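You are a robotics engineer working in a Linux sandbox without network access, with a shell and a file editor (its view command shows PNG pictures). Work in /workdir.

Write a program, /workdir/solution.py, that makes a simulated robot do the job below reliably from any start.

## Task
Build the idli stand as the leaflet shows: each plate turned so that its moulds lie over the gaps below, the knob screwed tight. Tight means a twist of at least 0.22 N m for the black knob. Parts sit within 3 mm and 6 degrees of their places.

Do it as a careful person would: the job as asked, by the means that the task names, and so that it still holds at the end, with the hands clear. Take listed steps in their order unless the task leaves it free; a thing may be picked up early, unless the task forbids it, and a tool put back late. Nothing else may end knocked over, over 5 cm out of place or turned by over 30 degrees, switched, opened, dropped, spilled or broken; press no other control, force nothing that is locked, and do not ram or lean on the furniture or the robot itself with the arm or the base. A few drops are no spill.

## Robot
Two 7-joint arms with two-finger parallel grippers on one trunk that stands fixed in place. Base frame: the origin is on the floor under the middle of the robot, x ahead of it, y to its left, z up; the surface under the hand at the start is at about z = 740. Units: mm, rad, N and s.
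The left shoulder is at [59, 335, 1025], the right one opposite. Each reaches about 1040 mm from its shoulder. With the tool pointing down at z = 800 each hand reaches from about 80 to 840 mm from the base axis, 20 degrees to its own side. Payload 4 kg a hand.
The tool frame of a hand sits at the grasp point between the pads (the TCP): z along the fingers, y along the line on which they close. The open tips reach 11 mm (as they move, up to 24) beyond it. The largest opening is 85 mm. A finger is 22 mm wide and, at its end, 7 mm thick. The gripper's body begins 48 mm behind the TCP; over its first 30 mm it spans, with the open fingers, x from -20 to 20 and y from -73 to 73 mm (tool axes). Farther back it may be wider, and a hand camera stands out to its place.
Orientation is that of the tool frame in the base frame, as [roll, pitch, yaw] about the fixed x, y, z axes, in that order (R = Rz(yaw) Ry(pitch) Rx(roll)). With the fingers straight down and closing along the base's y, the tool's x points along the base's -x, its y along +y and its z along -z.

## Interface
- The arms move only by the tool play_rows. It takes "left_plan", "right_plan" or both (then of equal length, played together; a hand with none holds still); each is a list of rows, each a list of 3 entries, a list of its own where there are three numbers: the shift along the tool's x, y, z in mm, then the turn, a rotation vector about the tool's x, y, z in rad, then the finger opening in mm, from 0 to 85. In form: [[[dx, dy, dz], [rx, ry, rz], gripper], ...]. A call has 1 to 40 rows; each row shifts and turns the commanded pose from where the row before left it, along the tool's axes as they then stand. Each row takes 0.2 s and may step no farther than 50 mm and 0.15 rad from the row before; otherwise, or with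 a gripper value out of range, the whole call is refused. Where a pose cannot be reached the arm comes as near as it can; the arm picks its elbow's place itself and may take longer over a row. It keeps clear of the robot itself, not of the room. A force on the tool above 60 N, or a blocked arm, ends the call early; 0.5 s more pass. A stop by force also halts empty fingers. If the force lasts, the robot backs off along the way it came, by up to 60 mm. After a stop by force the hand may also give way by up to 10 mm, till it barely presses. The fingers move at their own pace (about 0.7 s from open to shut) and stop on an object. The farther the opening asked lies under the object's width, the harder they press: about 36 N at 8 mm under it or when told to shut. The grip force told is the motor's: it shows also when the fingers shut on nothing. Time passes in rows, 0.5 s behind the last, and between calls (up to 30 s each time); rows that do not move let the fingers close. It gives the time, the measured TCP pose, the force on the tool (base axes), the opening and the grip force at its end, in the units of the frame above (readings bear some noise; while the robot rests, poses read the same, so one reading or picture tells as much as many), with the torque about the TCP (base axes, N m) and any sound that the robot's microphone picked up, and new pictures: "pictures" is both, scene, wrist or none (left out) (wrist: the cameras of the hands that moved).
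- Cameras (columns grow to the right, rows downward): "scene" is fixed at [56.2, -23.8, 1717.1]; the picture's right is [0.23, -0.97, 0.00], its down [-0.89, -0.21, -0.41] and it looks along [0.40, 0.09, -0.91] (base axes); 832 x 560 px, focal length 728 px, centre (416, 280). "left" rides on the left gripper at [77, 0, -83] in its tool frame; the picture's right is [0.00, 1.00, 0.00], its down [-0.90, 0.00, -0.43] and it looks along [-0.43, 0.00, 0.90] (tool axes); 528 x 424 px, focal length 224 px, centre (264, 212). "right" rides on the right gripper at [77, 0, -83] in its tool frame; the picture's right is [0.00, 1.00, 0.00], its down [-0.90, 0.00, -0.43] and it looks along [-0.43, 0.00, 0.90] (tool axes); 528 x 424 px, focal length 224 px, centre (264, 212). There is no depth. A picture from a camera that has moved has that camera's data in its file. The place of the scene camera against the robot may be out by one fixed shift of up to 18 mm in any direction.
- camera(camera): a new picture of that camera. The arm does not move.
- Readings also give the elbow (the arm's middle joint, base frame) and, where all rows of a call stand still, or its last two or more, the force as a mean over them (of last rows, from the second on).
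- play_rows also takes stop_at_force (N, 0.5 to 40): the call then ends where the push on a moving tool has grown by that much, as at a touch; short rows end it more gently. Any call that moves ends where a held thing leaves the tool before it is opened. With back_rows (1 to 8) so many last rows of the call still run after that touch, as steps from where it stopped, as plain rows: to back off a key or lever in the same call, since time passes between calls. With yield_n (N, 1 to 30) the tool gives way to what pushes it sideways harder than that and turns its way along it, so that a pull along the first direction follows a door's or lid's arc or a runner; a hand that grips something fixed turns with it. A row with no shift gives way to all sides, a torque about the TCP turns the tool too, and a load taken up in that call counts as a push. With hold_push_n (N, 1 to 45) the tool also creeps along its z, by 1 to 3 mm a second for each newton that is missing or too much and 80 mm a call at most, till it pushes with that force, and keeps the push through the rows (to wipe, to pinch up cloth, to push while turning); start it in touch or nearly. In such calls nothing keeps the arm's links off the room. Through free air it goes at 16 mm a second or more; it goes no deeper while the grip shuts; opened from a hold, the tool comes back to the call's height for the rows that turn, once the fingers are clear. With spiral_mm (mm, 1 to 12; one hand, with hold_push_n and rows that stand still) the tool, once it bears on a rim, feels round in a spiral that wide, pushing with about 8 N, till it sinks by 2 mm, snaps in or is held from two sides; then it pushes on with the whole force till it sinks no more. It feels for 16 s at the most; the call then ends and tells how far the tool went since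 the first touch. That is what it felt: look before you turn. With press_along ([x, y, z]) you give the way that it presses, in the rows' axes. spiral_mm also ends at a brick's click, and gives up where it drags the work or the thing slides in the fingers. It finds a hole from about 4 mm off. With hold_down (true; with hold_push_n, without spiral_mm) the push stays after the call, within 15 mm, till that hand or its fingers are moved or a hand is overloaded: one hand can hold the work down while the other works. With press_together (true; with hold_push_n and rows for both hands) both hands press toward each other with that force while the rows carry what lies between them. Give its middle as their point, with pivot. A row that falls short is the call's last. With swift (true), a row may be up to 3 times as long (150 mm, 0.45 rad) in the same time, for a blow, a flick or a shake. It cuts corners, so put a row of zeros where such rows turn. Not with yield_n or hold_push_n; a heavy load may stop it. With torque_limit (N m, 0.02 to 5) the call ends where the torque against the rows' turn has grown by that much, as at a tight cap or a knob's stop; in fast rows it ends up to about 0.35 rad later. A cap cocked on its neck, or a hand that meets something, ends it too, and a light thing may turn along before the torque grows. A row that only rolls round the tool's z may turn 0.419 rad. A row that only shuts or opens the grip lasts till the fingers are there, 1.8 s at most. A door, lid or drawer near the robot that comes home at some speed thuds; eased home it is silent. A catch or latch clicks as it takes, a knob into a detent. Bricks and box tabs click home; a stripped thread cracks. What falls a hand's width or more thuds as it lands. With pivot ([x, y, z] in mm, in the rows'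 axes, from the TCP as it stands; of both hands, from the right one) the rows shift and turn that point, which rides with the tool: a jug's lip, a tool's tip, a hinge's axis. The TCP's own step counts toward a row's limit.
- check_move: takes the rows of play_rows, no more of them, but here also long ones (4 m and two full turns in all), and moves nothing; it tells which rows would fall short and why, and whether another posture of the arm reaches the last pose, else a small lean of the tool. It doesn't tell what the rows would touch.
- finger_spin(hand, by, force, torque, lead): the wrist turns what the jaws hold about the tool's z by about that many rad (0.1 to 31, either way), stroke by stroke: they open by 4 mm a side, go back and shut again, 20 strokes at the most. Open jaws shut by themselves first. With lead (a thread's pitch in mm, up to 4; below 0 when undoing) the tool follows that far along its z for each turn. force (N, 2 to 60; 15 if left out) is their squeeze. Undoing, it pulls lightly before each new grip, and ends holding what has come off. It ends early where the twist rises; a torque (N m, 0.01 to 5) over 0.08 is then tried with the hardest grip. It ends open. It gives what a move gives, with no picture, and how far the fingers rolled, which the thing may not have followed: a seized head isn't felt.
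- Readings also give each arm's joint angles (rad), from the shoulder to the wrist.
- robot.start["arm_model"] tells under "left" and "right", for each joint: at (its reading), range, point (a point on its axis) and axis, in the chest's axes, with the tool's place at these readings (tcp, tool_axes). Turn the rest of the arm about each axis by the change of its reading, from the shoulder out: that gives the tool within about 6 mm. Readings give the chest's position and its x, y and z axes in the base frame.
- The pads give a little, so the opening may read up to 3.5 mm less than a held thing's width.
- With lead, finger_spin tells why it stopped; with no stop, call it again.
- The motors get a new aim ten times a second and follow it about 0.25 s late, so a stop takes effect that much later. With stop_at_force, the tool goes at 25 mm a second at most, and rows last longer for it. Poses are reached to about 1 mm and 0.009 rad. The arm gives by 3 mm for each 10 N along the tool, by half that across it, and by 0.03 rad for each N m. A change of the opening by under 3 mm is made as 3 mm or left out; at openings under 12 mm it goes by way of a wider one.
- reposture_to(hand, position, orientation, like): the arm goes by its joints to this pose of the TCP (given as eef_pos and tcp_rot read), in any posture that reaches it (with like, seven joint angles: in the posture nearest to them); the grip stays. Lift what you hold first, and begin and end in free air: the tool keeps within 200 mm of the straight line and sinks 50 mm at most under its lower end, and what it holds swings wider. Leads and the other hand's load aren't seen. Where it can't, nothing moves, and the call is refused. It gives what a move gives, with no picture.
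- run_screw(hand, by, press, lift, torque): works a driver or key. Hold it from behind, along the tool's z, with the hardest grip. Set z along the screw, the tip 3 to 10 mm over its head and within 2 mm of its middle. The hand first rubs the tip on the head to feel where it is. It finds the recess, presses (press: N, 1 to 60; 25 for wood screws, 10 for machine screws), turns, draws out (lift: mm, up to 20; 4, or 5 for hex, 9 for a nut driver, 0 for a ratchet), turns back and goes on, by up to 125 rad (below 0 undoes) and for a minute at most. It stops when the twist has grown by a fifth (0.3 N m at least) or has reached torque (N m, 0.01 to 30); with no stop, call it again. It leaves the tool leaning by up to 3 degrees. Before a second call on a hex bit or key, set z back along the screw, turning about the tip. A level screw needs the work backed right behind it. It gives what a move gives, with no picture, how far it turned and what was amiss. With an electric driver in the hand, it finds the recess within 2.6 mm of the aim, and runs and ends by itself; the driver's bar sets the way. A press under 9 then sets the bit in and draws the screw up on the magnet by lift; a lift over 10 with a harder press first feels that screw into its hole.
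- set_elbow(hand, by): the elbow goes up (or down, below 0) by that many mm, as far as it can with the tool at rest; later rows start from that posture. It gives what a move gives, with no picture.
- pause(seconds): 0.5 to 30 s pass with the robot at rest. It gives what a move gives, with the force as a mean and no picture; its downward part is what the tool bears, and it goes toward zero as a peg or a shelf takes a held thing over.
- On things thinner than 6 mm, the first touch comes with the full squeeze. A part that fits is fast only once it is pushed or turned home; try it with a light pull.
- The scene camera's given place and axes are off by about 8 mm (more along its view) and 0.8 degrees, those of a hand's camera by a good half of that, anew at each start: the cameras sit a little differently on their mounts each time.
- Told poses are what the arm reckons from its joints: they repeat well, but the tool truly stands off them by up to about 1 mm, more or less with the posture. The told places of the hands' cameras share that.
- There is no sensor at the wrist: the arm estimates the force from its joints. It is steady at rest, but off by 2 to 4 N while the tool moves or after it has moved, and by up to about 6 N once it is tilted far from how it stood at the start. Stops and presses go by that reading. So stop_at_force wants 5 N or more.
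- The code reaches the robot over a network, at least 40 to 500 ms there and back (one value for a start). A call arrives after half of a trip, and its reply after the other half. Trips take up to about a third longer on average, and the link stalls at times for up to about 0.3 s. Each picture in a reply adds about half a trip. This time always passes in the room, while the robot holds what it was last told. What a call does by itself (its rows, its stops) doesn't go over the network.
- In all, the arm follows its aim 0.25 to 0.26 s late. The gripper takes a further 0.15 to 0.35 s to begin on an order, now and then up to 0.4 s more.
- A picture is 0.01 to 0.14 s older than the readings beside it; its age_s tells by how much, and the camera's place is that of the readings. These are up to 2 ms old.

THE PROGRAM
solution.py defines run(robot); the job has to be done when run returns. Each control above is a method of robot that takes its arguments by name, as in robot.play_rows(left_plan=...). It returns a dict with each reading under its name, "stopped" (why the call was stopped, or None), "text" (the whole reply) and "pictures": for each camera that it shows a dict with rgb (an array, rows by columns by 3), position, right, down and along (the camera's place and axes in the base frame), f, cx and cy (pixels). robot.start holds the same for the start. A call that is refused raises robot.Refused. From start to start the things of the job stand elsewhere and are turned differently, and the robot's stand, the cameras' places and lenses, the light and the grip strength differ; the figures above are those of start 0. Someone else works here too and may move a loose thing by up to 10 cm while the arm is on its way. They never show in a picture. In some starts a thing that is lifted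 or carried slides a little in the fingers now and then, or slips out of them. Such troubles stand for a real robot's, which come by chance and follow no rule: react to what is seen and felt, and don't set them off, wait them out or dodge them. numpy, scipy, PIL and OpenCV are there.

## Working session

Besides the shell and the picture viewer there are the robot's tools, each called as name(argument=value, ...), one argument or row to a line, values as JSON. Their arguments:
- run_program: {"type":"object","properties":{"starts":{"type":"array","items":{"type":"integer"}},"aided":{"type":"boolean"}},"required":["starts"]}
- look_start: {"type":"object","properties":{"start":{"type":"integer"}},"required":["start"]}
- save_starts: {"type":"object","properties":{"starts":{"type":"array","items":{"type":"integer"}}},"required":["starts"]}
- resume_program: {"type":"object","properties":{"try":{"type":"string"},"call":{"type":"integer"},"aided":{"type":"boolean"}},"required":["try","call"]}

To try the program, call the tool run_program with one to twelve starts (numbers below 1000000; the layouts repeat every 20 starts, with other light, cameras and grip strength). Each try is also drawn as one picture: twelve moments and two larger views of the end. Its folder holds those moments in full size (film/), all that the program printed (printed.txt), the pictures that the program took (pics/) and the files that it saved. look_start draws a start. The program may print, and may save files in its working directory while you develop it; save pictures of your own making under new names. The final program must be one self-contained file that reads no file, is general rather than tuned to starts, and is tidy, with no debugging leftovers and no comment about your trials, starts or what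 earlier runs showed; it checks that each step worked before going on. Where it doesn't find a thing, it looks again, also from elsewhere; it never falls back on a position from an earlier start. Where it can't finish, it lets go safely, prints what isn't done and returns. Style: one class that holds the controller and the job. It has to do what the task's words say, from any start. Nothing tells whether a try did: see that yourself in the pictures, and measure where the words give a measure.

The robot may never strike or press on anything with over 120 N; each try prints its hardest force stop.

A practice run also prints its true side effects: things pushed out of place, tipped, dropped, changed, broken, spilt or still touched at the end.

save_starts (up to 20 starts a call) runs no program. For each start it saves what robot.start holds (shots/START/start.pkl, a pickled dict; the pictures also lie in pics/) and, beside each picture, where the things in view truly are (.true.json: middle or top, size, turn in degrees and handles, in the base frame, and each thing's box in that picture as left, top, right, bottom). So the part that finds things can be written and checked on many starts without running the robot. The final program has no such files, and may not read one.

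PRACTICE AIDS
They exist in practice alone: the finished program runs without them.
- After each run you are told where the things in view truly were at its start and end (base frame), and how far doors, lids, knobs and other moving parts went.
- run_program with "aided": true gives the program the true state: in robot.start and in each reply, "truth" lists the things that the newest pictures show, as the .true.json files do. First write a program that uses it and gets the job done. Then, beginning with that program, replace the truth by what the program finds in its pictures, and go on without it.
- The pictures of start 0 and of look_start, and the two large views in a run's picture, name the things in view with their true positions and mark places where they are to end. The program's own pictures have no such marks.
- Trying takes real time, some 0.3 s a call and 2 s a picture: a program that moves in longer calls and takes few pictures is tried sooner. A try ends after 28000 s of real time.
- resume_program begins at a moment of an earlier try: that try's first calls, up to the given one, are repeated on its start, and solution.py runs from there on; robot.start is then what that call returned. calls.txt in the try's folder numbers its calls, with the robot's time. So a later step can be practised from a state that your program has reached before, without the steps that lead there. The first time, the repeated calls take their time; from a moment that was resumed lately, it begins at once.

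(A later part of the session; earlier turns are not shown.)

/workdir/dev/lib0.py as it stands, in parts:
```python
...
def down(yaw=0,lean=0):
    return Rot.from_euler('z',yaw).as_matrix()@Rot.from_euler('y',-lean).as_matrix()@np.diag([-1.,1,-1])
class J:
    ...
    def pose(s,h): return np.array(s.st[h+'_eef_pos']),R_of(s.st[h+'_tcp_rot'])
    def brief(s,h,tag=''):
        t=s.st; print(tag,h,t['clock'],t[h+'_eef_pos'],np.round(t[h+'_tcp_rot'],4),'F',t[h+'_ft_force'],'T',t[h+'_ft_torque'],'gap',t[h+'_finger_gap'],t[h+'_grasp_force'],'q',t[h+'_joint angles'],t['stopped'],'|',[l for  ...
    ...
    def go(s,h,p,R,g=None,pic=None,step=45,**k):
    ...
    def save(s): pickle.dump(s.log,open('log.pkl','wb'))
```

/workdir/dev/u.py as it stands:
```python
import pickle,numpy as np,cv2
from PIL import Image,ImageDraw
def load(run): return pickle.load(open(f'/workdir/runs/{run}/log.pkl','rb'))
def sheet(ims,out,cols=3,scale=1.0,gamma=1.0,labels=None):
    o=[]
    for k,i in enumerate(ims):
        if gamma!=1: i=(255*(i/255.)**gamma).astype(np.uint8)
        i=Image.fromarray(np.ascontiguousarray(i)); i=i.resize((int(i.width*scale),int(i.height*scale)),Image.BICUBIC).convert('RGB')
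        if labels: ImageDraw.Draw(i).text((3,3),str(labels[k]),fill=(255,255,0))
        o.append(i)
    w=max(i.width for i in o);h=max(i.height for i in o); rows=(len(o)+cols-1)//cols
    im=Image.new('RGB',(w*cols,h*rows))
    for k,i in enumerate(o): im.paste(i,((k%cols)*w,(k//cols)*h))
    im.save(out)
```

View /workdir/dev/o1.png

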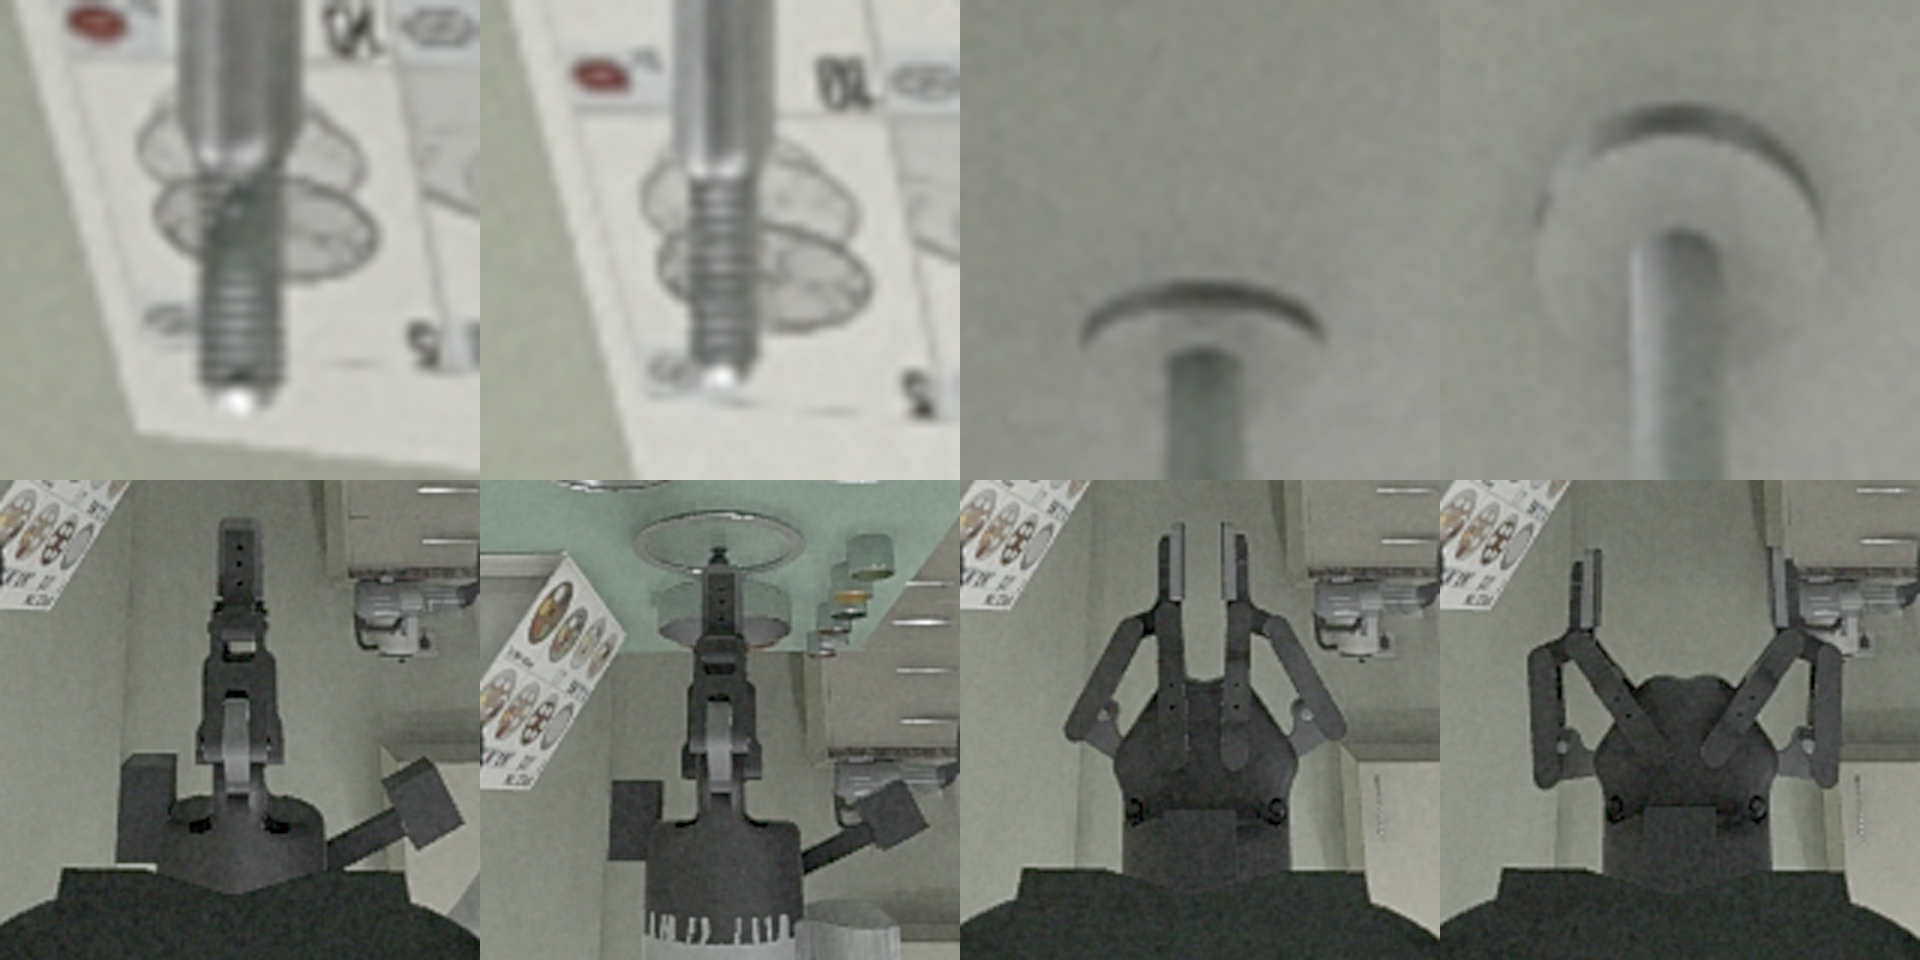

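```bash
cd /workdir/dev; cat >> u.py <<'E'
def ray(P,u,v):
    d=P['along']+P['right']*(u-P['cx'])/P['f']+P['down']*(v-P['cy'])/P['f']; return d
def hit(P,u,v,ax,val):
    d=ray(P,u,v); return P['position']+d*(val-P['position'][ax])/d[ax]
def proj(P,X):
    X=np.asarray(X,float)-P['position']; z=X@P['along']
    return np.stack([P['cx']+P['f']*(X@P['right'])/z,P['cy']+P['f']*(X@P['down'])/z],-1)
E
python3 -c "
from u import *
l=load('004_start0')
P=l[30][2]; t=np.array(l[30][3]['left_eef_pos'])
for n,(x,y,dy) in dict(tip=(722,563,-9),box=(610,780,-18),box2=(610,860,-18),box3=(662,780,-18),cam1=(868,800,-14),cam2=(905,780,-14),cam3=(930,825,-14),cam4=(890,850,-14),base=(648,825,0),base2=(800,825,0),kn=(688,700,-15),kn2=(754,700,-15),kn3=(684,778,-15),kn4=(762,778,-15),f1=(699,610,-15),f2=(745,610,-15)).items():
    X=hit(P,(x-480)/3+184,(y-480)/3+190,1,t[1]+dy)-t; print(n,'tool x %.0f z %.0f'%(-X[0],-X[2]))
P=l[29][2]; t=np.array(l[29][3]['left_eef_pos'])
for n,(x,y,dy) in dict(tip=(240,518,-9),box=(121,765,-18),box2=(176,765,-18),box3=(125,755,18),cam1=(380,782,-14),cam2=(425,757,-14),cam3=(465,820,-14),cam4=(420,852,-14)).items():
    X=hit(P,(x)/3+184,(y-480)/3+250,1,t[1]+dy)-t; print(n,'tool x %.0f z %.0f'%(-X[0],-X[2]))
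"
python3 -c "
import pickle,numpy as np
for s in (0,5):
  st=pickle.load(open(f'../shots/{s}/start.pkl','rb')); print(st['arm_model']['left'])
"
```

```text
tip tool x 3 z 28
box tool x -52 z -83
box2 tool x -50 z -118
box3 tool x -27 z -84
cam1 tool x 70 z -94
cam2 tool x 89 z -85
cam3 tool x 98 z -105
cam4 tool x 78 z -115
base tool x -35 z -104
base2 tool x 39 z -105
kn tool x -15 z -46
kn2 tool x 18 z -47
kn3 tool x -17 z -83
kn4 tool x 21 z -83
f1 tool x -9 z -0
f2 tool x 15 z -1
tip tool x 2 z 25
box tool x -51 z -82
box2 tool x -27 z -82
box3 tool x -56 z -84
cam1 tool x 62 z -90
cam2 tool x 83 z -81
cam3 tool x 97 z -104
cam4 tool x 77 z -116
{'at': [-0.13963, 0.52098, -0.74735, 1.38998, 0.35378, 1.36589, 2.52863], 'range': [[-3.05433, 3.05433], [-2.19911, 2.19911], [-3.05433, 3.05433], [0.03491, 2.53073], [-3.05433, 3.05433], [-2.04204, 2.04204], [-3.05433, 3.05433]], 'point': [[60.0, 330.0, -128.4], [59.3, 335.3, 0.0], [162.1, 356.2, 182.5], [262.7, 365.6, 367.1], [426.7, 243.2, 326.9], [511.5, 183.5, 305.4], [511.5, 183.4, 138.0]], 'axis': [[0.0, 0.0, -1.0], [-0.1391, 0.9903, 0.0], [0.4929, 0.0693, 0.8673], [0.4817, 0.8084, -0.3383], [0.8014, -0.5625, -0.2031], [0.5747, 0.8184, 0.0009], [0.0009, 0.0005, -1.0]], 'slides': [False, False, False, False, False, False, False], 'tcp': [511.6, 183.5, -4.1], 'tool_axes': [[-1.0, -0.0007, -0.0009], [-0.0007, 1.0, 0.0005], [0.0009, 0.0005, -1.0]]}
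{'at': [-0.21433, 0.46548, -0.7025, 1.51163, 0.30735, 1.27706, 2.61677], 'range': [[-3.05433, 3.05433], [-2.19911, 2.19911], [-3.05433, 3.05433], [0.03491, 2.53073], [-3.05433, 3.05433], [-2.04204, 2.04204], [-3.05433, 3.05433]], 'point': [[60.0, 330.0, -128.4], [58.9, 335.3, 0.0], [149.8, 361.6, 188.0], [239.5, 376.1, 377.9], [409.6, 270.6, 319.4], [497.2, 219.6, 288.8], [497.2, 219.3, 121.4]], 'axis': [[0.0, 0.0, -1.0], [-0.2126, 0.9771, 0.0], [0.4385, 0.0954, 0.8936], [0.4019, 0.8686, -0.29], [0.8284, -0.4798, -0.2891], [0.5011, 0.8654, -0.0004], [0.0002, -0.0006, -1.0]], 'slides': [False, False, False, False, False, False, False], 'tcp': [497.2, 219.3, -20.7], 'tool_axes': [[-1.0, 0.0001, -0.0002], [0.0001, 1.0, -0.0006], [0.0002, -0.0006, -1.0]]}
```

```bash
cd /workdir/dev; cat > g1.py <<'E'
from u import *
from scipy.optimize import least_squares
from scipy.spatial.transform import Rotation as Rot
l=load('004_start0')
def ortho(P,c,z,half,res):
    g=np.arange(-half,half+1e-6,res); X,Y=np.meshgrid(c[0]+g,c[1]+g)
    uv=proj(P,np.stack([X,Y,np.full_like(X,z)],-1)).astype(np.float32)
    return cv2.remap(P['rgb'],uv[...,0]-.5,uv[...,1]-.5,cv2.INTER_CUBIC),g
ims=[]
for i in range(10):
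    o,g=ortho(l[i][2],(333,221),754,90,0.5); ims.append(o)
sheet(ims,'o1.png',5,1.0,0.7)
E
python3 g1.py
```

```text
(no output)
```

View /workdir/dev/o1.png

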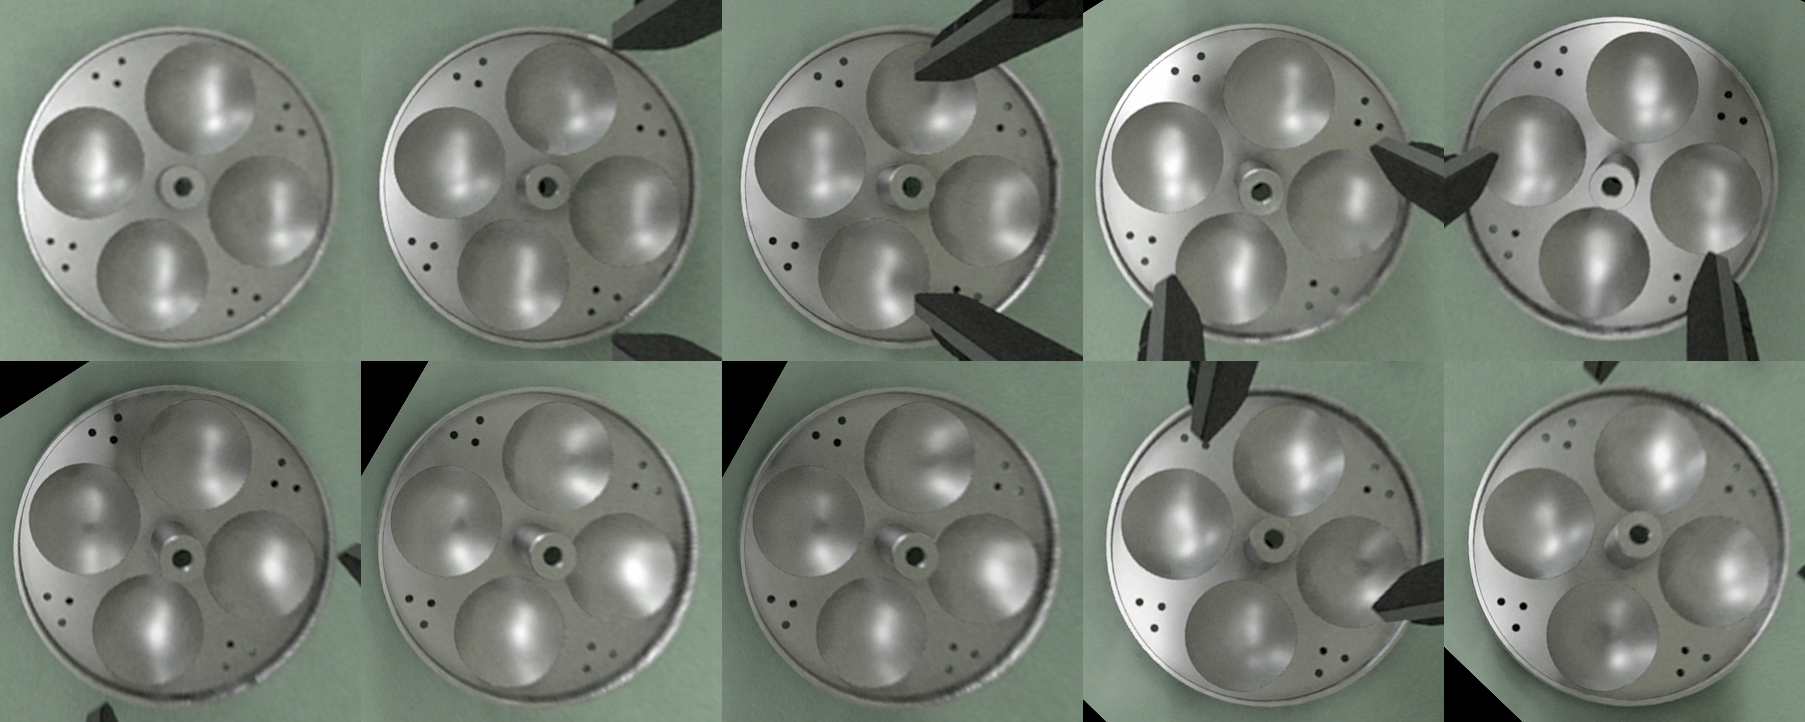

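```bash
cd /workdir/dev; cat > g2.py <<'E'
from u import *
from scipy.optimize import least_squares
from scipy.spatial.transform import Rotation as Rot
from scipy import ndimage as ni
l=load('004_start0')
def ortho(P,c,z,half,res):
    g=np.arange(-half,half+1e-6,res); X,Y=np.meshgrid(c[0]+g,c[1]+g)
    uv=proj(P,np.stack([X,Y,np.full_like(X,z)],-1)).astype(np.float32)
    return cv2.remap(P['rgb'].astype(np.float32),uv[...,0]-.5,uv[...,1]-.5,cv2.INTER_CUBIC),g
def model(p):
    r1,r2,a=p
    out=[]
    for k in range(4):
        b=np.pi/4+k*np.pi/2
        for r,da in((r1,0),(r2,a),(r2,-a)): out.append([r*np.cos(b+da),r*np.sin(b+da)])
    return np.array(out)
def rot(a): return np.array([[np.cos(a),-np.sin(a)],[np.sin(a),np.cos(a)]])
obs=[]
c0=np.array([333,221.]);y0=np.radians(105)
for i in range(10):
    P=l[i][2]
    o,g=ortho(P,c0,754,90,0.5); r=np.log(o[...,0].clip(0)+10)
    d=ni.gaussian_filter(r,5)-ni.gaussian_filter(r,2)
    M=model((61,70,0.1))@rot(y0).T
    best=max(((ni.map_coordinates(d,[(M[:,1]+dy+90)*2,(M[:,0]+dx+90)*2],order=1).sum(),dx,dy) for dx in np.arange(-8,8,.5) for dy in np.arange(-8,8,.5)))
    n=0
    for k,m in enumerate(M+best[1:]):
        x,y=np.round((m+90)*2).astype(int); w=d[y-5:y+6,x-5:x+6]; a,b=np.unravel_index(w.argmax(),w.shape)
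        if w.max()<0.1 or a in(0,10) or b in(0,10): continue
        y+=a-5;x+=b-5
        sx=(d[y,x-1]-d[y,x+1])/2/(d[y,x-1]-2*d[y,x]+d[y,x+1]); sy=(d[y-1,x]-d[y+1,x])/2/(d[y-1,x]-2*d[y,x]+d[y+1,x])
        X=np.r_[c0+np.array([x+sx,y+sy])/2-90,754]; obs.append((i,k,proj(P,X))); n+=1
    print(i,best,n)
def cal(P,e):
    A=np.c_[P['right'],P['down'],P['along']]; B=A@Rot.from_rotvec(e[3:6]).as_matrix()
    Q=dict(P); Q['position']=P['position']+A@e[:3]; Q['right'],Q['down'],Q['along']=B.T
    if len(e)>6: Q['f']=P['f']*(1+e[6]); Q['k']=e[7]
    return Q
def res(x,extra):
    e=x[:8] if extra else x[:6]
    M=model(x[12:15])@rot(x[11]).T+x[8:10]
    r=[]
    for i,k,uv in obs:
        Q=cal(l[i][2],e); p=proj(Q,np.r_[M[k],x[10]])
        if extra:
            q=(p-[264,212])/Q['f']; p=q*(1+e[7]*(q@q))*Q['f']+[264,212]
        r.append(p-uv)
    return np.r_[np.ravel(r),x[6:8]*1e-3]
for extra in(0,1):
    s=least_squares(res,np.r_[np.zeros(8),c0,754,y0,61,70,.1],args=(extra,),loss='soft_l1',f_scale=.5,x_scale='jac')
    print(np.round(s.x,4),np.degrees(s.x[11]),np.sqrt(np.mean(s.fun**2)),np.median(abs(s.fun)))
    r=s.fun[:-2].reshape(-1,2); I=np.array([o[0] for o in obs])
    print([ (np.round(r[I==i].mean(0),2).tolist(),round(r[I==i].std(0).mean(),2)) for i in range(10)])
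    print(np.round(np.sqrt(np.diag(np.linalg.inv(s.jac.T@s.jac)))*0.3,4))
    if not extra: np.save('e0.npy',s.x)
E
python3 g2.py
```

```text
0 (np.float32(3.3450415), np.float64(-1.5), np.float64(3.0)) 10
1 (np.float32(3.3917065), np.float64(-1.5), np.float64(3.0)) 10
2 (np.float32(2.9672227), np.float64(-1.0), np.float64(2.5)) 6
3 (np.float32(2.8059278), np.float64(-3.5), np.float64(1.0)) 5
4 (np.float32(3.5163105), np.float64(-3.0), np.float64(-1.5)) 7
5 (np.float32(2.696317), np.float64(-3.5), np.float64(1.5)) 5
6 (np.float32(2.4332166), np.float64(-2.5), np.float64(2.5)) 5
7 (np.float32(2.5036082), np.float64(-2.0), np.float64(2.5)) 5
8 (np.float32(3.802381), np.float64(1.0), np.float64(2.0)) 8
9 (np.float32(4.1642528), np.float64(1.5), np.float64(2.0)) 6
[-2.798900e+00  1.068700e+00 -1.031200e+00 -2.000000e-03 -2.900000e-03
  2.200000e-03  0.000000e+00 -0.000000e+00  3.322576e+02  2.208793e+02
  7.544961e+02  1.833800e+00  5.980130e+01  6.875860e+01  1.099000e-01] 105.06927534963378 0.5876082215484643 0.12110393127917973
[([0.01, 0.07], np.float64(0.08)), ([-0.13, 0.04], np.float64(0.06)), ([0.14, 0.08], np.float64(0.15)), ([0.21, 0.01], np.float64(0.1)), ([-0.03, -0.11], np.float64(0.08)), ([-0.06, -0.18], np.float64(0.11)), ([-0.04, 0.73], np.float64(0.13)), ([0.23, -0.17], np.float64(0.11)), ([0.93, -0.21], np.float64(1.36)), ([-0.28, -0.26], np.float64(0.14))]
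[1.836e-01 2.741e-01 3.733e-01 1.000e-03 1.100e-03 2.200e-03 3.000e+02
 3.000e+02 3.670e-02 3.510e-02 2.744e-01 2.500e-03 2.051e-01 2.352e-01
 5.000e-04]
[-2.742500e+00  1.246100e+00 -1.529200e+00 -1.300000e-03 -3.100000e-03
  2.700000e-03  3.500000e-03  7.600000e-03  3.322616e+02  2.208800e+02
  7.545801e+02  1.833200e+00  5.971340e+01  6.864240e+01  1.099000e-01] 105.03237877259117 0.5790036347865393 0.12450620851613792
[([0.0, 0.03], np.float64(0.08)), ([-0.14, 0.04], np.float64(0.09)), ([0.12, 0.11], np.float64(0.17)), ([0.22, 0.04], np.float64(0.11)), ([-0.02, -0.11], np.float64(0.09)), ([-0.08, -0.16], np.float64(0.1)), ([-0.03, 0.71], np.float64(0.15)), ([0.25, -0.19], np.float64(0.07)), ([0.93, -0.18], np.float64(1.34)), ([-0.27, -0.26], np.float64(0.13))]
[1.896e-01 3.137e-01 5.913e-01 1.100e-03 1.100e-03 2.300e-03 2.600e-03
 1.300e-02 3.670e-02 3.530e-02 3.061e-01 2.600e-03 2.160e-01 2.457e-01
 5.000e-04]
```

```bash
cd /workdir/dev; cat >> u.py <<'E'
from scipy.spatial.transform import Rotation as Rot
from scipy import ndimage as ni
from scipy.optimize import least_squares
def cal(P,e):
    A=np.c_[P['right'],P['down'],P['along']]; B=A@Rot.from_rotvec(e[3:6]).as_matrix()
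    Q=dict(P); Q['position']=P['position']+A@e[:3]; Q['right'],Q['down'],Q['along']=B.T
    return Q
def circ(c,r,n=72,a=None):
    if a is None: a=np.arange(n)*2*np.pi/n
    return np.c_[c[0]+r*np.cos(a),c[1]+r*np.sin(a),np.full(len(a),c[2])]
def overlay(P,curves,center,w,s,gamma=0.6):
    x,y=np.round(proj(P,center)).astype(int)
    im=cv2.copyMakeBorder(P['rgb'],300,300,300,300,0)[y-w+300:y+w+300,x-w+300:x+w+300]
    im=(255*(im/255.)**gamma).astype(np.uint8)
    im=cv2.resize(im,None,fx=s,fy=s,interpolation=cv2.INTER_CUBIC)
    for C in curves:
        for p in (proj(P,C)-[x-w,y-w])*s-.5:
            cv2.circle(im,tuple(int(round(v)) for v in p),1,(255,255,0),-1)
    return im
E
cat > g3.py <<'E'
from u import *
l=load('004_start0'); e=np.load('e0.npy')[:6]
V=[cal(x[2],e) for x in l]
def fit(views,c,r,sign=0,rng=2.0,name='',fixz=False):
    x=np.r_[c,r].astype(float)
    for it in range(4):
        obs=[]
        for i in views:
            P=V[i]; im=ni.gaussian_filter(P['rgb'][...,0].astype(float),0.5); a=np.arange(90)*2*np.pi/90
            p=proj(P,circ(x,x[3],a=a)); t=proj(P,circ(x,x[3],a=a+.01))-p; o=proj(P,circ(x,x[3]+.1,a=a))-p
            n=np.c_[t[:,1],-t[:,0]]; n/=np.linalg.norm(n,axis=1)[:,None]; n*=np.sign((n*o).sum(1))[:,None]
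            s=np.arange(-rng,rng+.01,.1); q=p[:,None]+s[None,:,None]*n[:,None]
            f=lambda q: ni.map_coordinates(im,[q[...,1]-.5,q[...,0]-.5],order=3)
            g=f(q+.5*n[:,None])-f(q-.5*n[:,None]); g=abs(g) if sign==0 else g*sign
            k=g.argmax(1); ok=(k>0)&(k<len(s)-1)&(g.max(1)>5)
            obs.append((P,a[ok],n[ok],(p+s[k][:,None]*n)[ok]))
        def res(y): return np.r_[np.concatenate([((proj(P,circ(y,y[3],a=a))-q)*n).sum(1) for P,a,n,q in obs]),(y[2]-c[2])*(100 if fixz else 0)]
        s=least_squares(res,x,loss='cauchy',f_scale=.3); x=s.x
    print(name,np.round(x,2),np.median(abs(s.fun)).round(2),len(s.fun)); return x
pv=[0,1,2,3,4,5,7,9]
fit(pv,(332.3,220.9,765),5,1,name='hub bore')
fit(pv,(332.3,220.9,765),11,0,name='hub outer')
fit(pv,(332.3,220.9,758),80,-1,name='rim')
y=np.radians(105.07)
for k in range(4): 
    x=fit(pv,(332.3+46*np.cos(y+k*np.pi/2),220.9+46*np.sin(y+k*np.pi/2),754.4),28,0,name='mould'); print(np.hypot(x[0]-332.26,x[1]-220.88))
fit([18,19,20],(354,79,762),5,1,name='sl bore')
fit([18,19,20],(354,79,762),9,-1,name='sl outer')
fit([18,19,20],(386,7,745),13,-1,name='wash outer')
fit([18,19,20],(386,7,745),5,1,name='wash bore')
fit([19,20,21,22],(509,-12,744),62,-1,name='foot')
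ims=[]
ims.append(overlay(V[25],[circ((509,-12.5,740),62),circ((509,-12.5,744),62),circ((509,-12.5,750),12,36)],(509,-12,745),90,5))
ims.append(overlay(V[7],[circ((332.3,220.9,765),11,36),circ((332.3,220.9,754.4),11,36),circ((332.3,220.9,758),80)],(332,221,760),150,3))
sheet(ims,'o1.png',2)
E
python3 g3.py
```

```text
hub bore [332.23 220.76 764.7    4.51] 0.2 721
hub outer [332.3  220.75 764.87  10.65] 0.4 686
rim [332.41 220.93 757.38  79.51] 0.3 649
mould [320.33 265.   754.59  28.17] 0.2 623
45.70320311175149
mould [288.05 208.9  754.55  28.2 ] 0.2 696
45.80434510501972
mould [344.17 176.58 754.52  28.15] 0.2 657
45.87289999901196
mould [376.47 232.83 754.39  28.2 ] 0.2 653
45.79599413675457
sl bore [353.76  78.98 760.88   4.74] 0.3 264
sl outer [354.04  78.94 761.58   8.47] 0.2 241
wash outer [385.3    7.74 742.9   12.19] 0.39 267
wash bore [385.46   7.68 744.71   5.22] 0.1 255
foot [508.29 -13.02 745.42  59.75] 0.1 339
```

View /workdir/dev/o1.png

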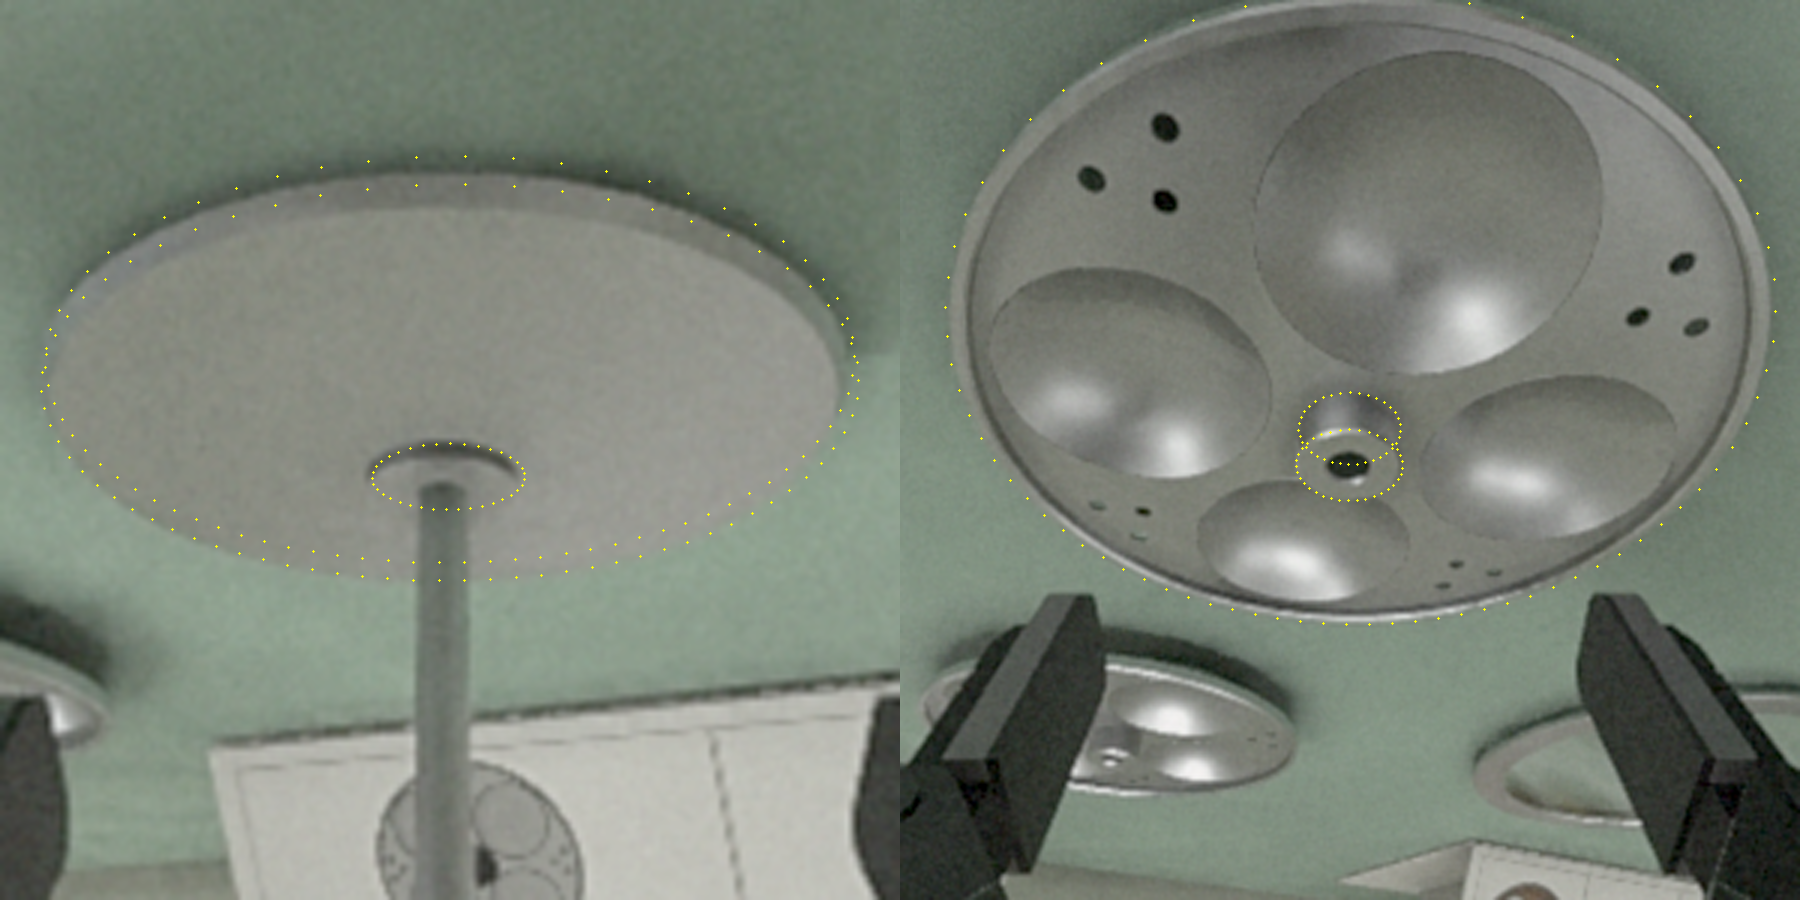

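```bash
cd /workdir; cat dev/lib0.py > solution.py; cat >> solution.py <<'E'
def run(robot):
    j=J(robot); L='left'
    def row(d,r=(0,0,0),n=1,**k):
        j.st=robot.play_rows(left_plan=[[list(d),list(r),j.g[L]]]*n,**k); j.brief(L,'row %s'%(d,))
    c=robot.check_move(left_plan=[[[100,0,200],[0,0,0],85],[[0,0,0],[0,0.6,0],85],[[100,0,0],[0,0,0],85],[[0,0,0],[0,0,3],85]]); print(c)
    c=robot.check_move(left_plan=[[[100,0,200],[0,0,0],85],[[0,0,0],[0,-0.6,0],85],[[100,0,0],[0,0,0],85],[[0,0,0],[0,0,3],85]]); print(c)
    c=robot.check_move(left_plan=[[[10,0,20],[0,0,0],85]]); print(c)
    j.go(L,[450,140,900],down(0,0),g=10)
    for i in range(3): row((0,0,0))
    for i in range(6): row((0.3,0,0))
    for i in range(4): row((0,40,0)); row((0,-40,0))
    j.go(L,[440,150,790],down(0,0))
    row((0,0,5),n=8,stop_at_force=6); print(j.st['text'])
    j.st=robot.pause(seconds=1); j.brief(L,'pause')
    for i in range(8): row((0,0,.5))
    row((0,0,-20))
    row((0,0,1),n=30,stop_at_force=6)
    row((0,0,-20))
    j.go(L,[440,150,800],down(0,0.61))
    p,R=j.pose(L); row(R.T@[0,0,-2],n=25,stop_at_force=6); print(j.st['text'])
    j.st=robot.pause(seconds=1); j.brief(L,'pause')
    for i in range(8): row(R.T@[0,0,-.5])
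    j.go(L,[440,150,1000],down(0,0.61))
    print(robot.reposture_to(hand=L,position=[450,250,1050],orientation=[3.141,0,3.141],like=[-0.14,0.52,-0.747,1.389,0.354,1.367,2.529])['text'])
    print(robot.set_elbow(hand=L,by=50)['text'])
E
```

```text
(no output)
```

run_program(
  starts=[0],
)

```text
start 0: the program ran to its end; ended at 60 s after 49 calls; force stops 0; side effects: none; picture: runs/005_start0/film.png
truly, at the start (base frame, mm): idli stand foot middle [509.0, -12.0, 823.0], turned -93.0 degrees; spacer sleeve middle [341.0, -10.0, 751.0], turned 113.0 degrees; idli plate middle [333.0, 221.0, 752.0], turned 105.0 degrees; spacer sleeve middle [354.0, 79.0, 751.0], turned 94.0 degrees; idli plate middle [316.0, -232.0, 752.0], turned -91.0 degrees; spacer sleeve middle [410.0, 94.0, 751.0], turned -153.0 degrees; idli plate middle [550.0, 231.0, 752.0], turned 74.0 degrees; spacer sleeve middle [243.0, 7.0, 751.0], turned -111.0 degrees; idli plate middle [532.0, -213.0, 752.0], turned 132.0 degrees; red washer middle [386.0, 7.0, 742.0], turned -23.0 degrees; black knob middle [362.0, -89.0, 755.0], turned 169.0 degrees; chilli chutney middle [480.0, -431.0, 757.0], turned -65.0 degrees; samosa middle [400.0, -430.0, 757.0], turned 21.0 degrees; leaflet middle [787.0, 8.0, 873.0], turned -96.0 degrees; steel tray middle [395.0, -470.0, 745.0], turned 90.0 degrees; samosa middle [315.0, -431.0, 757.0], turned 7.0 degrees
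truly, at the end (base frame, mm): idli stand foot middle [509.0, -12.0, 823.0], turned -93.0 degrees; spacer sleeve middle [341.0, -10.0, 751.0], turned 113.0 degrees; idli plate middle [333.0, 221.0, 752.0], turned 105.0 degrees; spacer sleeve middle [354.0, 79.0, 751.0], turned 94.0 degrees; idli plate middle [316.0, -232.0, 752.0], turned -91.0 degrees; spacer sleeve middle [410.0, 94.0, 751.0], turned -153.0 degrees; idli plate middle [550.0, 231.0, 752.0], turned 74.0 degrees; spacer sleeve middle [243.0, 7.0, 751.0], turned -111.0 degrees; idli plate middle [532.0, -213.0, 752.0], turned 132.0 degrees; red washer middle [386.0, 7.0, 742.0], turned -23.0 degrees; black knob middle [362.0, -89.0, 755.0], turned 169.0 degrees; chilli chutney middle [480.0, -431.0, 757.0], turned -65.0 degrees; samosa middle [400.0, -430.0, 757.0], turned 21.0 degrees; leaflet middle [787.0, 8.0, 873.0], turned -96.0 degrees; spice tin lid middle [465.0, 490.0, 756.0], turned 90.0 degrees; steel tray middle [395.0, -470.0, 745.0], turned 90.0 degrees
8602376 0.00065316 0.41010972] left 47.9 [439.8, 149.6, 766.1] [-3.14   0.609  3.141] F [-1.4, -1.2, 6.6] T [-0.1, 0.28, 0.15] gap 9.9 0.0 q [1.405, 1.007, 1.004, 2.466, 0.614, -0.597, 1.642] None | []
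row [0.28602376 0.00065316 0.41010972] left 48.8 [439.7, 149.6, 766.1] [-3.14   0.611 -3.141] F [-1.9, -1.2, 9.0] T [-0.09, 0.26, 0.13] gap 9.9 0.2 q [1.407, 1.007, 1.004, 2.466, 0.613, -0.599, 1.642] None | []
row [0.28602376 0.00065316 0.41010972] left 49.6 [439.7, 149.6, 766.1] [-3.14   0.611 -3.141] F [-1.9, -1.3, 9.2] T [-0.07, 0.28, 0.13] gap 9.9 0.9 q [1.407, 1.007, 1.004, 2.466, 0.613, -0.599, 1.642] None | []
row [0.28602376 0.00065316 0.41010972] left 50.5 [439.7, 149.6, 766.1] [-3.14   0.611 -3.141] F [-2.3, -1.2, 11.6] T [-0.07, 0.27, 0.14] gap 9.9 0.2 q [1.407, 1.009, 1.004, 2.466, 0.609, -0.6, 1.642] None | []
go [ 440.  150. 1000.] left 52.6 [440.7, 149.7, 996.2] [-3.14   0.607  3.14 ] F [-1.8, -0.9, 1.6] T [-0.02, 0.27, -0.04] gap 9.9 0.0 q [1.339, 0.052, 0.658, 2.196, 0.719, 0.527, 1.892] None | []
clock: 57.9
left_eef_pos: [450.3, 250.1, 1049.9]
left_tcp_rot: [3.138, 0.003, -3.141]
left_ft_force: [-0.7, 0.5, -0.3]
left_ft_torque: [-0.07, -0.06, 0.04]
left_finger_gap: 9.9
left_grasp_force: 0.1
left_joint angles: [-0.398, 0.318, -0.812, 1.573, 0.237, 1.351, 2.702]
left_elbow: [174.0, 386.0, 1426.1]
right_eef_pos: [506.1, -196.8, 995.9]
right_tcp_rot: [3.138, -0.002, -3.14]
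right_ft_force: [0.5, 1.1, -0.3]
right_ft_torque: [-0.17, 0.02, 0.05]
right_finger_gap: 85.3
right_grasp_force: 0.0
right_joint angles: [-0.237, 0.555, -0.86, 1.475, 0.424, 1.307, 2.484]
right_elbow: [269.9, -389.0, 1384.9]
chest position: [-0.1, 0.1, 1024.7]
chest axes: [[1.0, 0.0, 0.0], [0.0, 1.0, 0.0], [0.0, 0.0, 1.0]]
clock: 59.5
left_eef_pos: [450.2, 250.1, 1050.1]
left_tcp_rot: [3.138, 0.003, -3.141]
left_ft_force: [-0.4, 0.3, 0.1]
left_ft_torque: [-0.14, -0.02, -0.25]
left_finger_gap: 9.9
left_grasp_force: 0.1
left_joint angles: [-0.234, 0.271, -0.571, 1.578, 0.154, 1.337, 2.786]
left_elbow: [165.1, 362.0, 1431.2]
left hand out of reach, approached as far as the arm can: row 1
right_eef_pos: [506.1, -196.8, 995.9]
right_tcp_rot: [3.138, 0.0, -3.14]
right_ft_force: [0.6, 1.2, -0.4]
right_ft_torque: [-0.17, 0.04, 0.05]
right_finger_gap: 85.3
right_grasp_force: 0.1
right_joint angles: [-0.237, 0.555, -0.86, 1.475, 0.424, 1.307, 2.484]
right_elbow: [269.9, -389.0, 1384.9]
chest position: [-0.1, 0.1, 1024.7]
chest axes: [[1.0, 0.0, 0.0], [0.0, 1.0, 0.0], [0.0, 0.0, 1.0]]
```

```bash
cd /workdir; grep -v -E '^(right|chest|left_)' runs/005_start0/printed.txt | sed -E 's/ T \[[^]]*\] gap [0-9.]+ [0-9.]+ q \[[^]]*\]//' | cut -c1-900
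```

```text
{'stopped': None, 'text': 'left hand would fall short: row 4 (row 4: joint 6, 7 at its end (1 is at the shoulder); short by 1.0 mm and 1.344 rad; another posture of the arm reaches the last pose)', 'left hand would fall short': 'row 4 (row 4: joint 6, 7 at its end (1 is at the shoulder); short by 1.0 mm and 1.344 rad; another posture of the arm reaches the last pose)', 'pictures': {}}
{'stopped': None, 'text': 'left hand would fall short: row 3, 4 (row 3: joint 4 at its end (1 is at the shoulder); short by 99.0 mm and 0.0 rad; no clear posture reaches the last pose from here; it does with the tool turned by [0.209, 0.035, 0.14] rad about the base axes)', 'left hand would fall short': 'row 3, 4 (row 3: joint 4 at its end (1 is at the shoulder); short by 99.0 mm and 0.0 rad; no clear posture reaches the last pose from here; it does with the tool turned by [0.209, 0.035, 0.14] rad about the base axes)', 'pictures': {}}
{'stopped': None, 'text': 'every row is in reach', 'every row is in reach': '', 'pictures': {}}
go [450. 140. 900.] left 2.1 [449.1, 139.8, 899.5] [ 3.140e+00 -2.000e-03 -3.142e+00] F [-0.7, 1.4, 1.9] None | []
row (0, 0, 0) left 3.0 [449.6, 139.9, 899.9] [ 3.140e+00 -2.000e-03 -3.142e+00] F [-0.6, 1.3, 1.9] None | []
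row (0, 0, 0) left 3.8 [449.5, 139.9, 899.9] [ 3.140e+00 -2.000e-03 -3.142e+00] F [-0.6, 1.3, 1.8] None | []
row (0, 0, 0) left 4.7 [449.5, 139.8, 899.9] [ 3.140e+00 -2.000e-03 -3.142e+00] F [-0.4, 1.3, 1.8] None | []
row (0.3, 0, 0) left 5.5 [449.5, 139.9, 899.9] [ 3.140e+00 -2.000e-03 -3.142e+00] F [-0.6, 1.4, 1.9] None | []
row (0.3, 0, 0) left 6.5 [449.5, 139.9, 899.9] [ 3.140e+00 -2.000e-03 -3.142e+00] F [-0.5, 1.3, 1.9] None | []
row (0.3, 0, 0) left 7.4 [449.6, 139.8, 899.9] [ 3.140e+00 -2.000e-03 -3.142e+00] F [-0.5, 1.3, 1.8] None | []
row (0.3, 0, 0) left 8.2 [448.6, 139.6, 900.1] [ 3.140e+00 -2.000e-03 -3.142e+00] F [0.0, 1.2, 1.9] None | []
row (0.3, 0, 0) left 9.1 [448.7, 139.7, 900.1] [ 3.140e+00 -2.000e-03 -3.142e+00] F [0.0, 1.2, 1.8] None | []
row (0.3, 0, 0) left 9.9 [448.7, 139.7, 900.1] [ 3.140e+00 -2.000e-03 -3.142e+00] F [0.0, 1.2, 1.7] None | []
row (0, 40, 0) left 10.8 [447.8, 180.7, 899.7] [ 3.141e+00 -2.000e-03 -3.142e+00] F [-0.4, 1.1, 0.0] None | []
row (0, -40, 0) left 11.6 [448.1, 140.0, 899.9] [ 3.138 -0.004 -3.14 ] F [0.1, 0.8, 1.1] None | []
row (0, 40, 0) left 12.5 [448.3, 180.0, 899.8] [-3.142e+00 -2.000e-03 -3.142e+00] F [-0.3, -0.4, 0.8] None | []
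row (0, -40, 0) left 13.3 [448.1, 139.9, 900.2] [ 3.138e+00 -3.000e-03 -3.140e+00] F [-0.6, 0.1, 1.0] None | []
row (0, 40, 0) left 14.2 [448.0, 179.9, 899.8] [-3.141e+00 -2.000e-03 -3.141e+00] F [-0.8, -0.6, -0.3] None | []
row (0, -40, 0) left 15.1 [448.0, 139.9, 899.4] [ 3.138e+00 -3.000e-03 -3.140e+00] F [-1.5, 1.8, 1.6] None | []
row (0, 40, 0) left 15.9 [448.2, 180.0, 900.0] [-3.141e+00 -2.000e-03 -3.142e+00] F [-1.6, 1.0, 1.7] None | []
row (0, -40, 0) left 16.8 [448.0, 139.6, 899.4] [ 3.138e+00 -2.000e-03 -3.140e+00] F [-1.3, 0.6, 1.1] None | []
go [440. 150. 790.] left 18.0 [440.1, 149.3, 790.3] [-3.138  0.004 -3.14 ] F [0.2, 0.5, 1.3] None | []
row (0, 0, 5) left 20.1 [440.4, 149.8, 764.5] [-3.14   0.004 -3.14 ] F [-0.5, 1.0, 1.9] stopped in row 7 (left hand): the force on the tool changed by as much as was asked; the commanded pose now lies on the row's line, as far along as the tool got | ["stopped in row 7 (left hand): the force on the tool changed by as much as was asked; the commanded pose now lies on the row's line, as far along as the tool got"]
clock: 20.1
left joints allow a turn about the tool's z of: [1.396, -6.283]
stopped in row 7 (left hand): the force on the tool changed by as much as was asked; the commanded pose now lies on the row's line, as far along as the tool got
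pause left 21.8 [440.6, 149.8, 764.5] [-3.138  0.006 -3.14 ] F [-0.5, 0.9, 1.2] None | []
row (0, 0, 0.5) left 22.6 [440.6, 149.8, 764.5] [-3.138  0.006 -3.14 ] F [-0.4, 1.0, 1.3] None | []
row (0, 0, 0.5) left 23.5 [440.6, 149.8, 764.5] [-3.14   0.006 -3.14 ] F [-0.8, 1.1, 3.8] None | []
row (0, 0, 0.5) left 24.3 [440.6, 149.8, 764.4] [-3.14   0.006 -3.14 ] F [-1.1, 1.4, 5.6] None | []
row (0, 0, 0.5) left 25.2 [440.6, 149.8, 764.4] [-3.14   0.004 -3.14 ] F [-1.0, 1.5, 6.3] None | []
row (0, 0, 0.5) left 26.0 [440.6, 149.8, 764.4] [-3.14   0.004 -3.14 ] F [-1.2, 1.4, 6.1] None | []
row (0, 0, 0.5) left 26.9 [440.6, 149.7, 764.4] [-3.14   0.004 -3.14 ] F [-1.6, 1.7, 8.4] None | []
row (0, 0, 0.5) left 27.7 [440.6, 149.7, 764.4] [-3.14   0.004 -3.14 ] F [-1.5, 1.8, 8.4] None | []
row (0, 0, 0.5) left 28.6 [440.6, 149.7, 764.4] [-3.14   0.004 -3.14 ] F [-2.1, 1.9, 10.5] None | []
row (0, 0, -20) left 29.4 [440.9, 149.9, 780.2] [-3.138  0.006 -3.14 ] F [-1.7, 1.9, 0.2] None | []
row (0, 0, 1) left 33.9 [441.1, 149.9, 764.6] [-3.138  0.006 -3.14 ] F [-0.9, 1.2, 2.4] stopped in row 19 (left hand): the force on the tool changed by as much as was asked; the commanded pose now lies on the row's line, as far along as the tool got | ["stopped in row 19 (left hand): the force on the tool changed by as much as was asked; the commanded pose now lies on the row's line, as far along as the tool got"]
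row (0, 0, -20) left 34.7 [440.9, 150.2, 784.7] [-3.138  0.007 -3.14 ] F [-1.8, 0.7, 0.5] None | []
go [440. 150. 800.] left 37.4 [439.7, 149.2, 800.3] [-3.14   0.609  3.14 ] F [-1.8, 0.3, 0.0] None | []
row [1.14409505 0.00261265 1.64043887] left 41.9 [439.7, 149.7, 766.2] [-3.142  0.607  3.14 ] F [-1.0, -1.2, 1.8] stopped in row 19 (left hand): the force on the tool changed by as much as was asked; the commanded pose now lies on the row's line, as far along as the tool got | ["stopped in row 19 (left hand): the force on the tool changed by as much as was asked; the commanded pose now lies on the row's line, as far along as the tool got"]
clock: 41.9
left joints allow a turn about the tool's z of: [2.269, -6.283]
stopped in row 19 (left hand): the force on the tool changed by as much as was asked; the commanded pose now lies on the row's line, as far along as the tool got
pause left 43.5 [439.8, 149.6, 766.2] [-3.142  0.607  3.14 ] F [-1.0, -1.5, 1.4] None | []
row [0.28602376 0.00065316 0.41010972] left 44.4 [439.8, 149.6, 766.2] [-3.142  0.607  3.14 ] F [-1.0, -1.4, 1.5] None | []
row [0.28602376 0.00065316 0.41010972] left 45.2 [439.8, 149.6, 766.1] [-3.14   0.609  3.14 ] F [-1.1, -1.4, 3.9] None | []
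row [0.28602376 0.00065316 0.41010972] left 46.2 [439.8, 149.6, 766.1] [-3.14   0.609  3.141] F [-2.1, -1.0, 7.0] None | []
row [0.28602376 0.00065316 0.41010972] left 47.1 [439.8, 149.6, 766.1] [-3.14   0.609  3.141] F [-1.5, -1.3, 6.6] None | []
row [0.28602376 0.00065316 0.41010972] left 47.9 [439.8, 149.6, 766.1] [-3.14   0.609  3.141] F [-1.4, -1.2, 6.6] None | []
row [0.28602376 0.00065316 0.41010972] left 48.8 [439.7, 149.6, 766.1] [-3.14   0.611 -3.141] F [-1.9, -1.2, 9.0] None | []
row [0.28602376 0.00065316 0.41010972] left 49.6 [439.7, 149.6, 766.1] [-3.14   0.611 -3.141] F [-1.9, -1.3, 9.2] None | []
row [0.28602376 0.00065316 0.41010972] left 50.5 [439.7, 149.6, 766.1] [-3.14   0.611 -3.141] F [-2.3, -1.2, 11.6] None | []
go [ 440.  150. 1000.] left 52.6 [440.7, 149.7, 996.2] [-3.14   0.607  3.14 ] F [-1.8, -0.9, 1.6] None | []
clock: 57.9
clock: 59.5
left hand out of reach, approached as far as the arm can: row 1
```

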